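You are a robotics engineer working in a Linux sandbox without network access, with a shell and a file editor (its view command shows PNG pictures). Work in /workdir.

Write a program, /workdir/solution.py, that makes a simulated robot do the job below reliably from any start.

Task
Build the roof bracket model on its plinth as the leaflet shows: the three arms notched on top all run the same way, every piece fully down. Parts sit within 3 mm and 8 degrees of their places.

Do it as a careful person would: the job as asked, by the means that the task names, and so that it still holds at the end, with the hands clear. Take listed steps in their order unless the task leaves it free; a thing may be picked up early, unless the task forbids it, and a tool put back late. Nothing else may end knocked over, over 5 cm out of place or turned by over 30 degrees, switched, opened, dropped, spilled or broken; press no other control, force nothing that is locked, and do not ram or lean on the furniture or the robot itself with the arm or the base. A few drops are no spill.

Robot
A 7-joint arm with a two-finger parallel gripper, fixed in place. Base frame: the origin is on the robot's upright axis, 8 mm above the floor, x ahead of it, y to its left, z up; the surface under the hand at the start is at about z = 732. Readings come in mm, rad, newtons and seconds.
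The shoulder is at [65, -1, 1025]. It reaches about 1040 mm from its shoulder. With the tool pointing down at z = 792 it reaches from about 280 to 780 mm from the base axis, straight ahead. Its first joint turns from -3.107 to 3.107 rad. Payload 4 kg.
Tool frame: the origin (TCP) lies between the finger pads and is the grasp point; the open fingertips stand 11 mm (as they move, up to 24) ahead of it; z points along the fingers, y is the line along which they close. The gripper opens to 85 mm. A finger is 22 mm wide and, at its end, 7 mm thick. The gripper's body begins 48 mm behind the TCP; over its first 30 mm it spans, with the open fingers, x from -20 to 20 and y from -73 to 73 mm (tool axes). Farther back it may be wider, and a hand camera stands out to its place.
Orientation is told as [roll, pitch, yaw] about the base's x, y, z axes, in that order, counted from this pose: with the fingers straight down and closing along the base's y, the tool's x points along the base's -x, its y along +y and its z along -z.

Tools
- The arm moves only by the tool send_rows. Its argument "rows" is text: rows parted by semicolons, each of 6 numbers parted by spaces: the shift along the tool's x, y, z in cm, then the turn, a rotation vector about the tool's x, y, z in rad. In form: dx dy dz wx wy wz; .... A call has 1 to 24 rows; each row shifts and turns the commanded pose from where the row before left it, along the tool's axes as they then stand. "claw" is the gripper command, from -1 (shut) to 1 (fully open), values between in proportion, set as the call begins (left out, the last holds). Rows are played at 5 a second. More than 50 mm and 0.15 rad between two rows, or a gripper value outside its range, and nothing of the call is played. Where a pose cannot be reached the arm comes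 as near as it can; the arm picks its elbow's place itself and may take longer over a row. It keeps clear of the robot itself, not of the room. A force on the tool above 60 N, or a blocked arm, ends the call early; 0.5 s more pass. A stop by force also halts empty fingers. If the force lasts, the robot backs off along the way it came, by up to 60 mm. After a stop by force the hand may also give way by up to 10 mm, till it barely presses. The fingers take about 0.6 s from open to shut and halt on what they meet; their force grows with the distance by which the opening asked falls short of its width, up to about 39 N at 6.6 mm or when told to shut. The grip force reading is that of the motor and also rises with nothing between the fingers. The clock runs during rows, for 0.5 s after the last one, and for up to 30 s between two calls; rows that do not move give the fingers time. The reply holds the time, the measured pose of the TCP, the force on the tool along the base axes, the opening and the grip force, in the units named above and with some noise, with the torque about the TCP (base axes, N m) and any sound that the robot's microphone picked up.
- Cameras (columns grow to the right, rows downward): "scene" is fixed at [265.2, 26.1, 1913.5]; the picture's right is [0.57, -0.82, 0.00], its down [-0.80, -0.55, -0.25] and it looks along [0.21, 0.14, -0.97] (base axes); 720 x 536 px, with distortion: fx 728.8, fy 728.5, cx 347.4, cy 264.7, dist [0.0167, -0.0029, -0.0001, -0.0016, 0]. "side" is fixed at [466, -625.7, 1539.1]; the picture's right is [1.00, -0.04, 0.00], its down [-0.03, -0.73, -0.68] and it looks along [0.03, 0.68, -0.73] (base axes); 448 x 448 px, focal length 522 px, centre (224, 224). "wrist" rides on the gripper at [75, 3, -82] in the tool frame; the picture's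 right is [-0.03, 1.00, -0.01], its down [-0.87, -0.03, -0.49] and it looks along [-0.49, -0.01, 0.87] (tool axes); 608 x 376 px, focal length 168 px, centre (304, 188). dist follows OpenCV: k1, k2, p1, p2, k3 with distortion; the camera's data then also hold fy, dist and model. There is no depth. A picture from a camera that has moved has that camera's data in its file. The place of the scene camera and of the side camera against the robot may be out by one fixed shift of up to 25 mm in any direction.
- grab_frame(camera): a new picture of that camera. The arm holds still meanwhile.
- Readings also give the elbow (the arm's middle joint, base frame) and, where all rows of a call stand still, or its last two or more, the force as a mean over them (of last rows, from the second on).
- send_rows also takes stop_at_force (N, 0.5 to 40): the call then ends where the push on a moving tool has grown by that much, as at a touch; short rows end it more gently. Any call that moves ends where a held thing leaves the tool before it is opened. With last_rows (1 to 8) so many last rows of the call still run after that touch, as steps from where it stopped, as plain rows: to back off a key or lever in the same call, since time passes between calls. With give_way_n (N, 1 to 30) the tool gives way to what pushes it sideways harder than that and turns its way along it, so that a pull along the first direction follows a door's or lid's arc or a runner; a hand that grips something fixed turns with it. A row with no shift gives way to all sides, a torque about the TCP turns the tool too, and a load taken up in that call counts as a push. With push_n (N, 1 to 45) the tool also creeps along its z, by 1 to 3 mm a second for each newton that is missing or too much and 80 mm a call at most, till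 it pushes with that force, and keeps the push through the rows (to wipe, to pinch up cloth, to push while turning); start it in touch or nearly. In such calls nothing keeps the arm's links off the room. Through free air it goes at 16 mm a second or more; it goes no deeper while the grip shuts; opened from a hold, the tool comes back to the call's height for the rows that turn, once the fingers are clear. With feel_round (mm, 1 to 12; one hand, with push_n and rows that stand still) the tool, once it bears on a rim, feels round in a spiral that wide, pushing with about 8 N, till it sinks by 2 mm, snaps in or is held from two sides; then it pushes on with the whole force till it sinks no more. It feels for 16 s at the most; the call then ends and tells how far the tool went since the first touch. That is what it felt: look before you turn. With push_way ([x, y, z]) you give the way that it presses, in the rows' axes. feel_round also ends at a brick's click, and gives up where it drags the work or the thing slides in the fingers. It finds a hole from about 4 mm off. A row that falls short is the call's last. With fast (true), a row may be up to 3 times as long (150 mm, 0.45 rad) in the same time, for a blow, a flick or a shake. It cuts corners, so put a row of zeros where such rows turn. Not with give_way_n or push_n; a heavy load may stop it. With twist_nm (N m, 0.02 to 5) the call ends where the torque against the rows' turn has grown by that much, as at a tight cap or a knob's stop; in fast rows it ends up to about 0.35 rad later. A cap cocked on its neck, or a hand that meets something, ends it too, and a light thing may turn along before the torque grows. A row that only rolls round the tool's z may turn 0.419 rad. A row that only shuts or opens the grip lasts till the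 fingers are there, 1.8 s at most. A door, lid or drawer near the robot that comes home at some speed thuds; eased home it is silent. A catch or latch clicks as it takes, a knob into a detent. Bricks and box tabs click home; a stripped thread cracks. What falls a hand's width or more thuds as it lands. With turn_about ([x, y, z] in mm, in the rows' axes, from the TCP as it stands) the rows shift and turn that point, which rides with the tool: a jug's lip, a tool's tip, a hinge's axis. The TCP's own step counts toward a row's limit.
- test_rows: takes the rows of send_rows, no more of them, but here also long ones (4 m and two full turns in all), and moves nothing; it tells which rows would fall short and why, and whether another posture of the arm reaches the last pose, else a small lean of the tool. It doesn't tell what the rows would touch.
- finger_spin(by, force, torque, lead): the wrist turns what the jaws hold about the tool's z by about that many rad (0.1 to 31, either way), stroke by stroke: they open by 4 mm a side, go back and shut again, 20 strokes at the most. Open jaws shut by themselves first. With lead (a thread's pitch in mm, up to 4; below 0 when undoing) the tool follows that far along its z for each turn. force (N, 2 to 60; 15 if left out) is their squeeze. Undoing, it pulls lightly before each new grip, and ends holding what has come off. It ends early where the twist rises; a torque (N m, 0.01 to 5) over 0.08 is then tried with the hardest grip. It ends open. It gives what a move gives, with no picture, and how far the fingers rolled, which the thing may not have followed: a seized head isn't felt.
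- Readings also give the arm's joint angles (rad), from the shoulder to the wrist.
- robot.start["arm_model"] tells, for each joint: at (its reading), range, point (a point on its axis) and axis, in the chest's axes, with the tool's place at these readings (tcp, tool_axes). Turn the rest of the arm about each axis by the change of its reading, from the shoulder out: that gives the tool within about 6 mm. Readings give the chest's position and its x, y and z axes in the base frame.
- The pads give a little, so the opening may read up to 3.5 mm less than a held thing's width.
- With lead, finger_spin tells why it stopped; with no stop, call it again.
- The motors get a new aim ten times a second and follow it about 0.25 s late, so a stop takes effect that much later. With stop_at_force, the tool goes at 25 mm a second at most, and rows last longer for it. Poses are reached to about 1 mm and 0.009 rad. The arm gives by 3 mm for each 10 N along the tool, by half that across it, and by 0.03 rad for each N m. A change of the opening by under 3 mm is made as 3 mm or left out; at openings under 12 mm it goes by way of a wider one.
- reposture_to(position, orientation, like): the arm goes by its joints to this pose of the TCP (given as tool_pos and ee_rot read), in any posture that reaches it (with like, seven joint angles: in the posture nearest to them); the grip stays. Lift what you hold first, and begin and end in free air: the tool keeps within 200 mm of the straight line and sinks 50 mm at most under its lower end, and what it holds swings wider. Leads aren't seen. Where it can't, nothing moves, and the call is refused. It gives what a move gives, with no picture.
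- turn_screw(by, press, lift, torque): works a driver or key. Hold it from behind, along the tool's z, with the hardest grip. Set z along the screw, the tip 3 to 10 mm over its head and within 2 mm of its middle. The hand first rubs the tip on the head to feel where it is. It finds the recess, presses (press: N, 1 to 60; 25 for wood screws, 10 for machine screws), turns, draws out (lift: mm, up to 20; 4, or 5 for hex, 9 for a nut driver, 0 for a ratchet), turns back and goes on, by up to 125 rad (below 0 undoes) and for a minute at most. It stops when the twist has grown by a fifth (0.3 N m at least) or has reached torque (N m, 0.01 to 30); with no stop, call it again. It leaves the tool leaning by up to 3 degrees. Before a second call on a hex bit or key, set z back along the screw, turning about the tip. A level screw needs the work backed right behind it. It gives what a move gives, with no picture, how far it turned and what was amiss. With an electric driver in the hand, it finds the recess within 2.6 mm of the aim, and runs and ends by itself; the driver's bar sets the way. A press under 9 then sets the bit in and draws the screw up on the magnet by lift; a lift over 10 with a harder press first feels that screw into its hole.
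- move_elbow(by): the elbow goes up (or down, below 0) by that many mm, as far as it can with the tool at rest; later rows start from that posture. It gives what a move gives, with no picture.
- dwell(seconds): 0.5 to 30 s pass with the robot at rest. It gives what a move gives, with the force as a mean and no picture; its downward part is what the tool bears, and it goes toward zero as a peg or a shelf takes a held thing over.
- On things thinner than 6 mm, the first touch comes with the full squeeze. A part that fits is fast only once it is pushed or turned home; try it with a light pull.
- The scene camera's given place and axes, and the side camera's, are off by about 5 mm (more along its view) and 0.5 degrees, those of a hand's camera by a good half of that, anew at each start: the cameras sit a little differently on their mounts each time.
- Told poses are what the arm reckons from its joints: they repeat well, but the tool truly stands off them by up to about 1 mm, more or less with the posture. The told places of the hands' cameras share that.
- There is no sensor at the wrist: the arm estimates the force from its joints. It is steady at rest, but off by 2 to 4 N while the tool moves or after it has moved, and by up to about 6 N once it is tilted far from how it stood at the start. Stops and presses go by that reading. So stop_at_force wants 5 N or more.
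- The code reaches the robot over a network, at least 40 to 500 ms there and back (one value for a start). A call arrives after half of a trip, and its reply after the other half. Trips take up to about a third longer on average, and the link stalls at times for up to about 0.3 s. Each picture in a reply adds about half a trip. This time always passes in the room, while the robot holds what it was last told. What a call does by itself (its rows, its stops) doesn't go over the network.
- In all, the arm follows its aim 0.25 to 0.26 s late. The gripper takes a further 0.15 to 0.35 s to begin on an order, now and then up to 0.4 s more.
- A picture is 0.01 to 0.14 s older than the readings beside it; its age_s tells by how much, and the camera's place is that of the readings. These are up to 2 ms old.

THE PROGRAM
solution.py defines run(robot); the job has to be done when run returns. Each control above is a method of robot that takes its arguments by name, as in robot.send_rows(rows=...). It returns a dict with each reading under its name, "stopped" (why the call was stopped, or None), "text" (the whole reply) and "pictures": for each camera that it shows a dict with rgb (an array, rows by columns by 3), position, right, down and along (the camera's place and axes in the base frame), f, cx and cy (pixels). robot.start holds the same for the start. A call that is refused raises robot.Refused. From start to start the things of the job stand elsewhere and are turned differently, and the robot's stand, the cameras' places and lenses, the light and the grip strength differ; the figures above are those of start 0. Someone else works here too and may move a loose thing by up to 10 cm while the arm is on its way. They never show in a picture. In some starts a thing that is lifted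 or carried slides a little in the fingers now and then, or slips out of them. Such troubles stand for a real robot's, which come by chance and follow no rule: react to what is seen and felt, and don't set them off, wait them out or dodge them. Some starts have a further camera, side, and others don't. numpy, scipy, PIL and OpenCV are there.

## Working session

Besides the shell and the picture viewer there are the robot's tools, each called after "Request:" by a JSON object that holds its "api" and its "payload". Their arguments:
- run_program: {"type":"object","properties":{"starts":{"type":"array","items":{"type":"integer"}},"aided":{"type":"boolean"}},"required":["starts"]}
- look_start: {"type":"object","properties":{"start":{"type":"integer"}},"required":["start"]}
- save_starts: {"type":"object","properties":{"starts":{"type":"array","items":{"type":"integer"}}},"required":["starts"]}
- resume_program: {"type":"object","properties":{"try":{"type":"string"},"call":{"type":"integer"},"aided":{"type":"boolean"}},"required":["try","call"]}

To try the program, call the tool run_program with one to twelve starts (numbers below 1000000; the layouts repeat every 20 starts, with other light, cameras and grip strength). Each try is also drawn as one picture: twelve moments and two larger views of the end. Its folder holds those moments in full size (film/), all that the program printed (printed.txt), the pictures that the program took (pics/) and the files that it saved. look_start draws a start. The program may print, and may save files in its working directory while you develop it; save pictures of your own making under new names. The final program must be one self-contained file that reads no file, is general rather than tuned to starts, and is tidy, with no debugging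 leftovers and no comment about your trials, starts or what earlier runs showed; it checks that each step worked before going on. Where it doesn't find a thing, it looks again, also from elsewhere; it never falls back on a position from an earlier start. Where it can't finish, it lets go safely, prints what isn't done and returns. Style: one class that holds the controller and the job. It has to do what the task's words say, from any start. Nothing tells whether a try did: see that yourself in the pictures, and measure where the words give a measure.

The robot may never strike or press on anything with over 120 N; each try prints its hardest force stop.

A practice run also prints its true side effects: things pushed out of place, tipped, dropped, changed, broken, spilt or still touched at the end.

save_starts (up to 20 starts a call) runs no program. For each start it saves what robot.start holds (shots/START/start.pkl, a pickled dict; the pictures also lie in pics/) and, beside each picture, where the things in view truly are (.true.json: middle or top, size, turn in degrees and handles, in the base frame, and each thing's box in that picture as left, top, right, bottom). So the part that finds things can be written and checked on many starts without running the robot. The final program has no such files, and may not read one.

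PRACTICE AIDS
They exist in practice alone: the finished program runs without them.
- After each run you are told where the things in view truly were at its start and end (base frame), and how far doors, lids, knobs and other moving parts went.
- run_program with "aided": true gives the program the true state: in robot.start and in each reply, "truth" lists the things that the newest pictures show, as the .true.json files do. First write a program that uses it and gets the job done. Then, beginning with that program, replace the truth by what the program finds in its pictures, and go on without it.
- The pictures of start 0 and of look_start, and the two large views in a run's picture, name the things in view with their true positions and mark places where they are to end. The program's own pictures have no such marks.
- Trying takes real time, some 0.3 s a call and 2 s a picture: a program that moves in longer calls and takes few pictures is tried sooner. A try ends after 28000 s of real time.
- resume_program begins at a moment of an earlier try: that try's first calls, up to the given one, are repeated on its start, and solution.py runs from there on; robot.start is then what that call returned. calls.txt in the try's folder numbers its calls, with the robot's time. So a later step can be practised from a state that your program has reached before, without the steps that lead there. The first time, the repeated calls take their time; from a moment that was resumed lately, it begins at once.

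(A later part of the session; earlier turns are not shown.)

View /workdir/v/a.png

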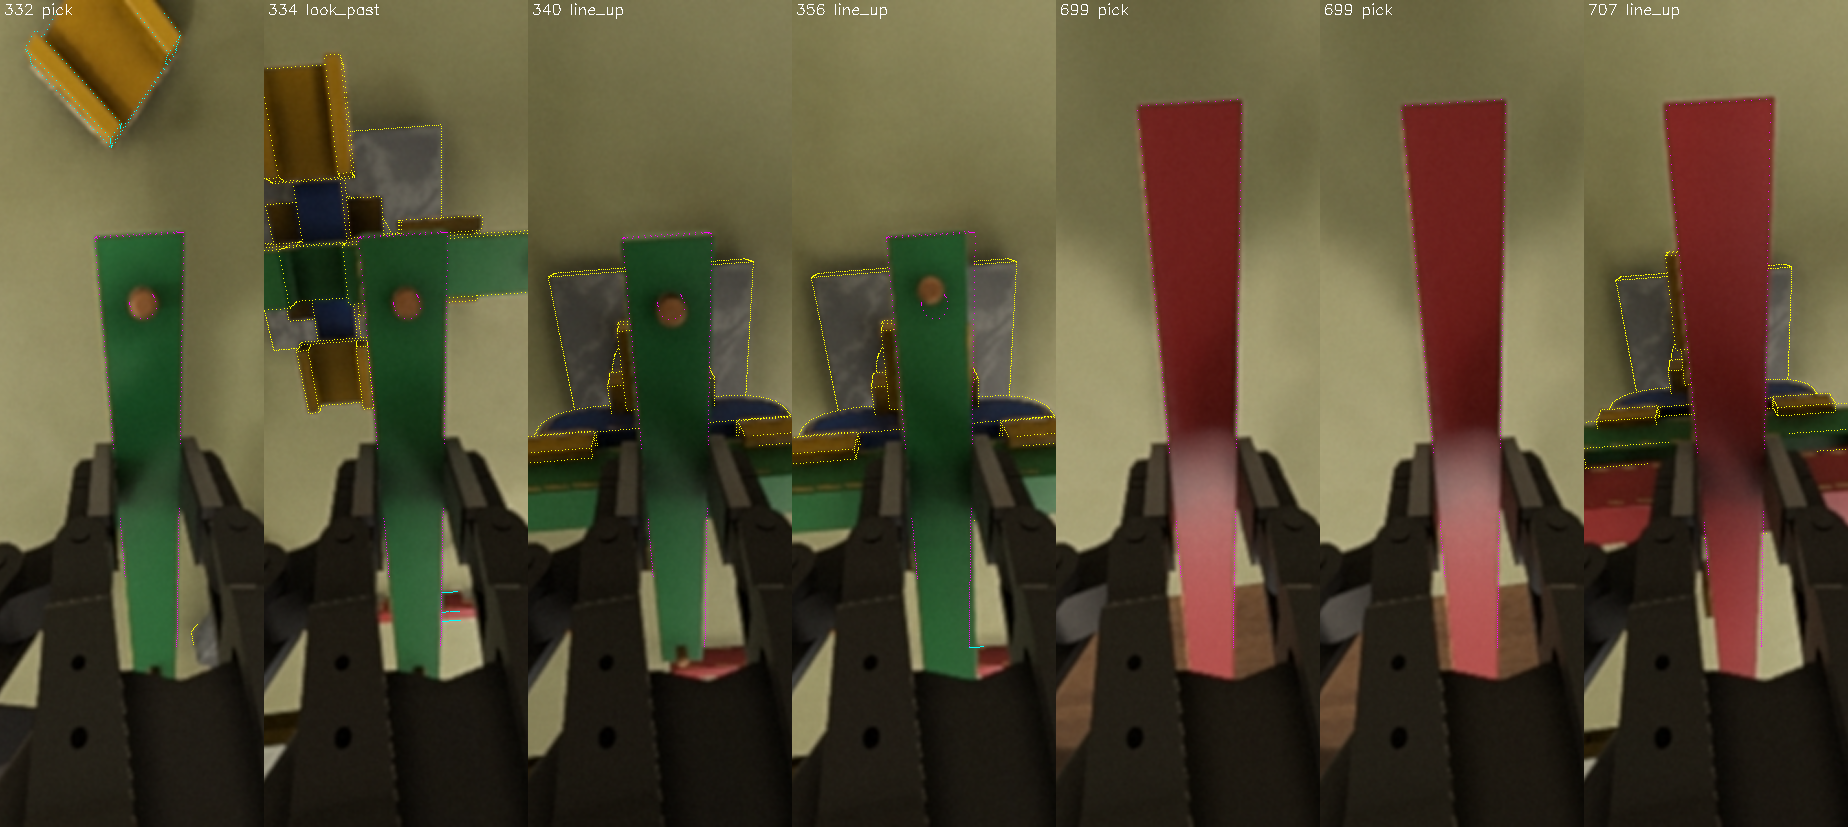

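```bash
cd /workdir && ls && wc -l p1.py p2.py && cat p1.py
```

```text
__pycache__
batch.sh
calls.py
cl.py
col.py
dev.py
e1.py
e2.py
e3.py
ed.py
gap.py
geo1.py
geo2.py
geo3.py
hooks.py
lab.py
lg.sh
m.py
mk.sh
mont.py
ov.py
p1.py
p2.py
pics
replay.py
runs
score.py
shots
show.py
show2.py
show3.py
sim.py
solution.py
start0
t1.py
t10.py
t11.py
t2.py
t3.py
t4.py
t5.py
t6.py
t7.py
t8.py
t9.py
trk.py
v
vis0.py
x1.py
xlib.py
  509 p1.py
 1307 p2.py
 1816 total
"""Builds the roof bracket model on its plinth.

The hand camera finds every piece by fitting a model of its shape to the edges in
the pictures. Each piece is measured on the table, in the fingers and against
what it is to rest on, is lowered by touch, and is checked before the next one.
Lengths are in mm, angles in rad; a pose is a 4 x 4 matrix in the base frame.
"""
from functools import lru_cache
from itertools import product
from types import SimpleNamespace as Record

import cv2
import numpy as np
from numpy.linalg import inv, norm
from scipy.spatial import ConvexHull
from scipy.spatial.transform import Rotation

PI = np.pi
UP = np.array([0.0, 0.0, 1.0])
TABLE_GUESS = 735.0
FULL_OPEN = 85.0

# The kit at scale 1. A piece's origin is the middle of its underside; x runs along
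# an arm and along a block's slot.
RED, GREEN, BLUE, ORANGE, STONE, TABLE = range(6)
COLOUR = {"plinth": STONE, "column": RED, "cap": ORANGE, "block": ORANGE,
          "lower short": BLUE, "upper short": BLUE, "lower long": GREEN,
          "upper long": GREEN, "lower beam": RED, "upper beam": RED}
HALF_LENGTH = {"short": 62.0, "long": 94.0, "beam": 124.0}
PEG_AT = {"short": 48.0, "long": 80.0}
SEAT = {"plinth": 32.0, "column": 55.0, "cap": 20.0, "block": 13.0,
        "short": 28.0, "long": 28.0}
SINK = {"column": 10.0, "cap": 10.0, "block": 7.0, "short": 12.0, "long": 8.5, "beam": 8.5}

# The leaflet's sheet, its lean, and its drawings as shares of its width and height.
SHEET = np.array([420.0, 297.0])
SHEET_LEAN = 0.58
DRAWINGS = [(u, v) for u in (.12, .31, .5, .69, .88) for v in (.44, .72)] + [
    (.12, .15), (.405, .15), (.79, .15)]
BLANKS = [(u, v) for u in (.215, .405, .595, .785) for v in (.4, .68)] + [
    (u, v) for u in (.26, .55, .65, .93) for v in (.08, .18)]


# ---------------------------------------------------------------- poses

def pose(shift=(0, 0, 0), turn=(0, 0, 0)):
    matrix = np.eye(4)
    matrix[:3, :3] = cv2.Rodrigues(np.array(turn, float))[0]
    matrix[:3, 3] = shift
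    return matrix


def spin(angle):
    return pose(turn=(0, 0, angle))


def apply(matrix, points):
    return np.asarray(points) @ matrix[:3, :3].T + matrix[:3, 3]


def offset(start, end):
    """The shift and the turn, along the base axes, from one pose to another."""
    turn = Rotation.from_matrix(end[:3, :3] @ start[:3, :3].T).as_rotvec()
    return np.r_[end[:3, 3] - start[:3, 3], turn]


def moved(matrix, shift=(0, 0, 0), turn=(0, 0, 0)):
    """The pose shifted along the base axes and turned about its own origin."""
    result = pose(turn=turn) @ matrix
    result[:3, 3] = matrix[:3, 3] + shift
    return result


def wrap(angle, period=2 * PI):
    return (angle + period / 2) % period - period / 2


def yaw_of(matrix):
    return np.arctan2(matrix[1, 0], matrix[0, 0])


def tilt_of(matrix):
    return np.arccos(np.clip(matrix[2, 2], -1, 1))


def heading(angle):
    return np.array([np.cos(angle), np.sin(angle), 0.0])


def apart(a, b):
    """The level distance between two poses."""
    return norm(a[:2, 3] - b[:2, 3])


# ---------------------------------------------------------------- shapes

def family(kind):
    return kind.split()[-1]


def is_bar(kind):
    return family(kind) in HALF_LENGTH


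def symmetry(kind):
    """The smallest turn about its upright axis that leaves a piece looking the same."""
    return PI if kind == "block" or is_bar(kind) else PI / 2


def box(xs, ys, zs):
    return np.array(list(product(xs, ys, zs)), float)


def squares(*levels):
    return np.vstack([box((-half, half), (-half, half), [z]) for half, z in levels])


def rings(*levels, sides=32, x=0):
    return np.array([radius * heading(2 * PI * i / sides) + (x, 0, z)
                     for radius, z in levels for i in range(sides)])


def solids_of(kind):
    """A piece as convex solids, each given by its corners."""
    if kind == "plinth":
        return [squares((70, 0), (70, 22.7)), rings((34.1, 22.7), (34.1, 31.8)),
                squares((6.9, 31.8), (6.9, 41))]
    if kind == "column":
        return [rings((22, 0), (22, 42), (21, 48), (19.5, 54.9)),
                squares((6.9, 54.9), (6.9, 64))]
    if kind == "cap":
        return [squares((20, 0), (22.3, 6.5)), squares((22.3, 6.5), (27, 13), (27, 19.9))] + [
            box((10.7 * a, 26.8 * a), (10.7 * b, 26.8 * b), (19.9, 31.7))
            for a, b in product((-1, 1), repeat=2)]
    if kind == "block":
        return [squares((11.5, 0), (12.7, 4.5)), squares((12.7, 4.5), (16, 8.5), (16, 13))] + [
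            box((-15.7, 15.7), (10.7 * a, 15.8 * a), (13, 21.5)) for a in (-1, 1)]
    half, sides, top = HALF_LENGTH[family(kind)], (-9.85, 9.85), 27.7
    curve = [(0, 17), (2.5, 10.5), (8, 4.8), (16, 1.7), (26, 0)]
    outline = [(10.9, 0), (10.9, top), (half, top)] + [(half - x, z) for x, z in curve]
    solids = [np.array([(a * x, y, z) for x, z in outline for y in sides]) for a in (-1, 1)]
    solids.append(box((-10.9, 10.9), sides, (0, 13.5) if "lower" in kind else (14.3, top)))
    if family(kind) in PEG_AT:
        solids += [rings((3, top), (3, 33.8), (1.7, 35), sides=12, x=a * PEG_AT[family(kind)])
                   for a in (-1, 1)]
    return solids


def faces_of(solid):
    return np.unique(ConvexHull(solid).equations.round(6), axis=0)


def outside(faces, points):
    """How far each point lies outside a convex solid; below 0 within it."""
    return (points @ faces[:, :3].T + faces[:, 3]).max(1)


def edge_samples(solid):
    """Rows of point, step along the edge, and the normals of the two faces that meet there."""
    hull, rows = ConvexHull(solid), []
    for face, corner in product(range(len(hull.simplices)), range(3)):
        other = hull.neighbors[face, corner]
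        first, second = hull.equations[face, :3], hull.equations[other, :3]
        if other > face and first @ second < 0.9999:
            a, b = solid[np.delete(hull.simplices[face], corner)]
            count = max(1, round(norm(b - a) / 1.5))
            step = (b - a) / count
            rows += [(a + (i + 0.5) * step, step, first, second) for i in range(count)]
    return np.array(rows)


def box_skin(low, high, spacing):
    """Points that cover the surface of a box."""
    grid = box(*(np.linspace(a, b, int((b - a) / spacing) + 2) for a, b in zip(low, high)))
    return grid[(np.isclose(grid, low) | np.isclose(grid, high)).any(1)]


@lru_cache(maxsize=64)
def shape_of(kind, scale):
    """A piece's solids, bounds and edges, without the seams where its solids join."""
    solids = [solid * scale for solid in solids_of(kind)]
    faces = [faces_of(solid) for solid in solids]
    edges = []
    for own, solid in zip(faces, solids):
        rows = edge_samples(solid)
        out = rows[:, 2] + rows[:, 3]
        out /= norm(out, axis=1, keepdims=True)
        side = np.cross(rows[:, 1] / norm(rows[:, 1], axis=1, keepdims=True), out)
        free = np.ones(len(rows), bool)
        for angle, other in product(np.linspace(-2, 2, 6), faces):
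            if other is not own:
                probe = rows[:, 0] + 0.3 * (np.cos(angle) * out + np.sin(angle) * side)
                free &= outside(other, probe) > 0
        edges.append(np.concatenate([rows, out[:, None]], axis=1)[free])
    corners, edges = np.vstack(solids), np.vstack(edges)
    low, high = corners.min(0), corners.max(0)
    skin = np.vstack([box_skin(part.min(0), part.max(0), 7)
                      for part in (solids if kind == "plinth" else [corners])])
    grid = box(*(np.arange(a + 2, b, 3) for a, b in zip(low, high)))
    core = grid[np.min([outside(own, grid) for own in faces], axis=0) < -1]
    return Record(solids=solids, faces=faces, edges=edges, skin=skin, core=core, corners=corners,
                  low=low, high=high, middle=(low + high) / 2, radius=norm(high - low) / 2)


def largest_shift(shape, start, end):
    return norm(apply(start, shape.corners) - apply(end, shape.corners), axis=1).max()


def resting_turns(kind):
    """The ways in which a piece can lie on the table, upright first."""
    rolls = {"column": [PI / 2], "cap": [1.08, PI / 2, PI], "block": [1.08, PI / 2, PI],
             "short": [PI / 2], "long": [PI / 2], "beam": [PI / 2, PI]}[family(kind)]
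    pitches = [1.08, PI / 2] if kind == "block" else []
    return [(0, 0, 0)] + [(a, 0, 0) for a in rolls] + [(0, a, 0) for a in pitches]


def lowest(shape, where):
    return (shape.corners @ where[2, :3]).min() + where[2, 3]


def resting_pose(shape, turn, yaw, spot):
    """The pose of a piece that lies so turned with its middle over a spot of the table."""
    matrix = spin(yaw) @ pose(turn=turn)
    return moved(matrix, spot - np.r_[apply(matrix, shape.middle)[:2], lowest(shape, matrix)])


def tip_ahead(width):
    """How far the fingertips stand ahead of the TCP at an opening."""
    return np.sqrt(57.15 ** 2 - (width / 2 - 4.9) ** 2) - 32.4


def hand_boxes(width, margin=0.0):
    """The hand as (low, high) corners in the tool frame; all but the fingers get the margin."""
    tip, half = tip_ahead(width), width / 2
    fingers = [((-11, half, tip - 8), (11, half + 8.5, tip)),
               ((-11, half, tip - 40), (11, half + 14, tip - 8))]
    links = [((-20, half - 3, -78), (20, min(half + 38, 73), tip - 42))]
    body = [((-38, -66, -100), (38, 66, -50)), ((-42, -42, -350), (42, 42, -100)),
            ((-85, -52, -205), (0, 52, -150)), ((45, -27, -120), (104, 27, -68))]
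    grow = np.array([[-margin], [margin]])
    side = np.concatenate([fingers, links + grow])
    return np.concatenate([side, np.sort(side * (1, -1, 1), axis=1), body + grow])


@lru_cache(maxsize=90)
def hand_shape(width):
    """A closer model of the hand: what hides things from its camera, and its outer corners."""
    tip, half = tip_ahead(width), width / 2
    boxes = [box(*zip(low, high)) for low, high in hand_boxes(width, margin=5)]
    link = np.vstack([box((-21, 21), (half, half + 30), [tip - 41]),
                      box((-21, 21), (6, 69), (-68, -90))])
    palm = np.vstack([box((-11, 11), (-38, 38), [-48]), box((-39, 39), (-39, 39), (-67, -100))])
    solids = boxes[:2] + boxes[3:5] + [link, link * (1, -1, 1), palm]
    return Record(faces=[faces_of(solid) - (0, 0, 0, 0.7) for solid in solids],
                  corners=np.vstack(solids + boxes[7:]))


def box_distance(points, low, high):
    return norm(np.maximum(np.maximum(low - points, points - high), 0), axis=1).min(initial=99)


def sheet_points(shares):
    """Points of the leaflet, from the middle of its foot; x leads away from the reader."""
    across, up = ((np.array(shares) - (0.5, 0)) * SHEET).T
    return np.c_[up * np.sin(SHEET_LEAN), -across, up * np.cos(SHEET_LEAN)]


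# ---------------------------------------------------------------- pictures

def project(view, points):
    local = apply(inv(view.camera), points)
    return view.focal * local[..., :2] / np.maximum(local[..., 2:], 5) + view.centre


def onto_level(view, pixels, height):
    """Where the rays of pixels meet a level plane."""
    flat = (np.asarray(pixels) - view.centre) / view.focal
    rays = flat @ view.camera[:3, :2].T + view.camera[:3, 2]
    eye = view.camera[:3, 3]
    return eye + rays * (height - eye[2]) / np.minimum(rays[..., 2:], -0.05)


def in_picture(view, pixels, border=3):
    return ((pixels > border) & (pixels < np.array(view.rgb.shape[1::-1]) - 1 - border)).all(-1)


def sample(image, pixels, method=cv2.INTER_LINEAR):
    """The image's values at a two-dimensional array of pixels; zero outside."""
    return cv2.remap(image, np.clip(pixels, -9, 9999).astype(np.float32), None, method)


def shadowed(solids_faces, points, eye):
    """Which points one of the convex solids hides from the eye."""
    hidden = np.zeros(len(points), bool)
    for faces in solids_faces:
        near, far = points @ faces[:, :3].T + faces[:, 3], faces[:, :3] @ eye + faces[:, 3]
        cut = near / (near - far + 1e-12)
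        enter = np.where(near > 0, np.where(far < 0, cut, 2), 0).max(1)
        leave = np.where((near <= 0) & (far > 0), cut, 1).min(1)
        hidden |= enter < leave
    return hidden


def fill(size, outlines):
    mask = np.zeros(size, np.uint8)
    for outline in outlines:
        corners = np.round(np.clip(outline, -5000, 5000) * 8).astype(np.int32)
        cv2.fillConvexPoly(mask, cv2.convexHull(corners), 1, shift=3)
    return mask


def silhouette(view, solids, where, grow=0):
    mask = fill(view.rgb.shape[:2], [project(view, apply(where, solid)) for solid in solids])
    return cv2.dilate(mask, np.ones((2 * grow + 1,) * 2, np.uint8)) > 0


def hand_mask(view):
    rows, columns = view.rgb.shape[:2]
    grid = np.stack(np.meshgrid(np.arange(1.5, columns, 4), np.arange(1.5, rows, 4)), -1)
    flat = (grid.reshape(-1, 2) - view.centre) / view.focal
    mount = inv(view.tool) @ view.camera
    far = apply(mount, 300 * np.c_[flat, np.ones(len(flat))])
    mask = shadowed(hand_shape(round(view.width)).faces, far, mount[:3, 3])
    return cv2.resize(mask.reshape(grid.shape[:2]).astype(np.float32), (columns, rows)) > 0.3


def contrast_of(rgb):
    """The picture at a standard exposure, with colour counting for more than shade."""
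    grey = rgb.mean(2, keepdims=True)
    image = (rgb - 0.6 * grey) * 190 / max(np.percentile(grey, 75), 90)
    return cv2.GaussianBlur(image.astype(np.float32), (0, 0), 0.6)


def hue_and_strength(image):
    red, green, blue = np.moveaxis(image, 2, 0)
    warm, yellow = red - (green + blue) / 2, 0.866 * (green - blue)
    hue = (np.degrees(np.arctan2(yellow, warm)) + 70) % 360 - 70
    return hue, np.hypot(warm, yellow) / (image.max(2) + 0.05)


def ramp(values, none, full):
    return np.clip((values - none) / (full - none), 0, 1)


def colour_maps(view, tones):
    """How much each pixel has of each colour.

    Colours are judged against the tones of the table and the stone, so that a cast drops out.
    """
    image = cv2.GaussianBlur(view.rgb.astype(np.float32), (0, 0), 0.8) / tones.table
    hue, strength = hue_and_strength(image)
    cool_hue, cool_strength = hue_and_strength(image / tones.stone)
    border = np.clip(42 * strength, 17, 28)
    return np.array([(hue < border + 2) * ramp(strength, 0.06, 0.24),
                     (abs(hue - 147) < 52) * ramp(strength, 0.06, 0.2),
                     (abs(cool_hue - 235) < 40) * ramp(cool_strength, 0.08, 0.24),
                     (abs(hue - border - 23) < 25) * ramp(strength, 0.14, 0.26),
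                     (abs(hue - 225) < 55) * (strength > 0.045) * ramp(image[..., 0], 1.1, 0.6),
                     (strength < 0.13) & (image.max(2) > 0.35)], np.float32)


def surrounded(mask, background, share):
    """Those patches of a mask that have such a share of background round them."""
    count, labels = cv2.connectedComponents(mask.astype(np.uint8))
    rim = cv2.dilate(labels.astype(np.float32), np.ones((9, 9)))[~mask].astype(int)
    enough = np.bincount(rim, background[~mask], count) > share * np.bincount(rim, minlength=count)
    return mask & enough[labels]


def match_outline(view, evidence, shape, guesses, reach):
    """Slides each guessed pose over the table to where it covers the most evidence."""
    cell, eye = max(1.0, shape.radius / 45), view.camera[:3, 3]
    middle = apply(guesses[0], shape.middle)
    half, slack = int(1.5 * shape.radius / cell), int(reach / cell)
    steps = np.arange(-half - slack, half + slack + 1) * cell
    level = middle + np.stack(np.meshgrid(steps, steps, [0]), -1)[:, :, 0]
    ground = sample(evidence, project(view, level))
    results = []
    for guess in guesses:
        rays = [apply(guess, solid) - eye for solid in shape.solids]
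        flat = [eye + ray * (middle[2] - eye[2]) / ray[:, 2:] - middle for ray in rays]
        template = fill((2 * half + 1,) * 2, [points[:, :2] / cell + half for points in flat])
        scores = cv2.matchTemplate(ground, template.astype(np.float32), cv2.TM_CCORR)
        _, score, _, spot = cv2.minMaxLoc(scores)
        shift = np.r_[(np.array(spot) - slack) * cell, 0]
        results.append(Record(pose=moved(guess, shift), fill=score / template.sum(),
                              cover=score * (cell / (eye[2] - middle[2])) ** 2))
    return results


def find_edges(view, shape, where, blockers, reach):
    """Pairs the visible edges of a piece with the picture's edges within reach (pixels).

    Gives the points, their misses in pixels, the slopes of those misses per mm of
    shift, a weight for each and how well the picture bears each out (0 to 1).
    """
    eye = view.camera[:3, 3]
    points, steps, first, second, out = shape.edges.transpose(1, 0, 2)
    sight = apply(inv(where), eye) - points
    facing = ((sight * first).sum(1) > 0).astype(int) + ((sight * second).sum(1) > 0)
    keep = np.flatnonzero((facing == 1) | ((facing == 2) & ((first * second).sum(1) < 0.6)))
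    keep = keep[in_picture(view, project(view, apply(where, points[keep])), reach + 3)]
    hand = (hand_shape(round(view.width)).faces, view.tool)
    for faces, place in [(shape.faces, where), hand] + blockers:
        back = inv(place)
        lifted = apply(back @ where, points[keep] + 0.1 * out[keep])
        keep = keep[~shadowed(faces, lifted, apply(back, eye))]
    if len(keep) < 8:
        return None
    spots = apply(where, points[keep])
    pixels = project(view, spots)
    along = project(view, apply(where, points[keep] + steps[keep])) - pixels
    length = norm(along, axis=1) + 1e-9
    along /= length[:, None]
    across = along[:, ::-1] * (1, -1)

    taps = np.arange(-reach - 1, reach + 1.1, 0.5)
    lines = pixels[:, None] + taps[:, None] * across[:, None]
    profile = sum(sample(view.contrast, lines + side * along[:, None], cv2.INTER_CUBIC)
                  for side in (-0.8, 0, 0.8)) / 3
    change = norm(profile[:, 2:] - profile[:, :-2], axis=2)
    before, here, after, taps = change[:, :-2], change[:, 1:-1], change[:, 2:], taps[2:-2]
    peaks = here * ((here >= before) & (here > after))
    best = np.arange(len(keep)), (peaks * np.exp(-(taps / reach) ** 2)).argmax(1)
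    fine = (before - after)[best] / np.minimum((before - 2 * here + after)[best], -1e-6)
    miss = taps[best[1]] + 0.25 * np.clip(fine, -1, 1)
    clear = np.clip(peaks[best] / 6, 0, 1) ** 2

    local = apply(inv(view.camera), spots)
    slopes = np.c_[across, -(across * local[:, :2]).sum(1) / local[:, 2]]
    slopes = (slopes * view.focal / local[:, 2:]) @ view.camera[:3, :3].T
    share = np.minimum(length / 2, 1) * np.where(facing[keep] == 1, 1, 0.4)
    return Record(spots=spots, miss=miss, slopes=slopes, weight=share * clear, share=share,
                  support=clear * np.exp(-(miss / 0.9) ** 2))


def robust_step(slopes, miss, weight, spread, drift, reach):
    """A least-squares step that ignores outliers and holds drift to about spread."""
    slopes, step = slopes * spread, np.zeros(len(spread))
    for _ in range(6):
        trust = weight / (1 + ((miss - slopes @ step) / (0.35 * reach)) ** 2) ** 2
        step = np.linalg.solve((slopes.T * trust) @ slopes + np.eye(len(spread)),
                               (slopes.T * trust) @ miss - drift / spread)
    return step * spread


def fit_pose(sights, shape, guess, spread, reaches=(4, 3, 2, 1.5, 1.5), trust=(1, 1, 1)):
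    """Refines a pose on (view, blockers) pairs.

    spread tells how far it may shift and turn along each axis, trust how much the edges
    that face along each axis count. The result holds the share of the edges that the
    pictures bear out, in which an arm's few crosswise edges count for more, and a score
    to compare guesses.
    """
    centre = pose(shape.middle)
    start = now = guess @ centre
    for reach in reaches:
        found = [find_edges(view, shape, now @ inv(centre), blockers, reach)
                 for view, blockers in sights]
        found = [edges for edges in found if edges]
        if not found:
            return Record(pose=guess, support=0.0, score=0.0, seen=0.0)
        edges = Record(**{name: np.concatenate([vars(each)[name] for each in found])
                          for name in vars(found[0])})
        facing = edges.slopes / norm(edges.slopes, axis=1, keepdims=True)
        slopes = np.c_[edges.slopes, np.cross(edges.spots - now[:3, 3], edges.slopes)]
        step = robust_step(slopes, edges.miss, edges.weight * (facing ** 2 @ trust),
                           np.array(spread), offset(start, now), reach)
        now = moved(now, step[:3], step[3:])
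    seen, crosswise = edges.share.sum(), edges.share * (facing @ now[:3, 0]) ** 2
    support = (0.65 * edges.share @ edges.support / seen
               + 0.35 * (crosswise @ edges.support + 0.8) / (crosswise.sum() + 2))
    return Record(pose=now @ inv(centre), support=support, seen=seen,
                  score=(edges.share + crosswise) @ (edges.support - 0.35))


def search_pose(sights, evidence, shape, guess, spread):
    """Finds a piece that may be anywhere within spread of a guess, turned in any way.

    Scattered poses climb towards the evidence of the views; their edges then decide.
    """
    random, spread = np.random.default_rng(0), np.array(spread, float)
    centre = guess @ pose(shape.middle)
    points = 0.96 * (random.choice(shape.edges[:, 0], 120) - shape.middle)

    def rate(states, blur):
        turns = Rotation.from_rotvec(states[:, 3:]).as_matrix() @ centre[:3, :3]
        clouds = points @ turns.transpose(0, 2, 1) + centre[:3, 3] + states[:, None, :3]
        total = 0
        for (view, _), image in zip(sights, evidence):
            pixels = project(view, clouds)
            u, v = (pixels - pixels.mean(1, keepdims=True)).T
            extent = abs((u * u).mean(0) * (v * v).mean(0) - (u * v).mean(0) ** 2) ** 0.25
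            total += extent * sample(cv2.GaussianBlur(image, (0, 0), blur), pixels).mean(1)
        return total

    states = random.uniform(-1, 1, (12000, 6)) * spread
    states = states[np.argsort(-rate(states, 5))[:48]]
    stride = np.minimum(spread / 2, (12, 12, 12, 0.3, 0.3, 0.3))
    for size in 0.85 ** np.arange(16):
        trials = states + size * stride * random.normal(size=(40, *states.shape))
        trials = np.concatenate([[states], np.clip(trials[1:], -spread, spread)])
        best = rate(trials.reshape(-1, 6), 0.7 + 3 * size).reshape(40, -1).argmax(0)
        states = trials[best, np.arange(len(states))]
    starts = [moved(centre, state[:3], state[3:]) @ pose(-shape.middle) for state in states]
    fits = [fit_pose(sights, shape, start, stride, (4, 3, 2)) for start in starts]
    fits = [fit_pose(sights, shape, fit.pose, stride)
            for fit in sorted(fits, key=lambda fit: -fit.score)[:8]]
    return max(fits, key=lambda fit: fit.score)
```

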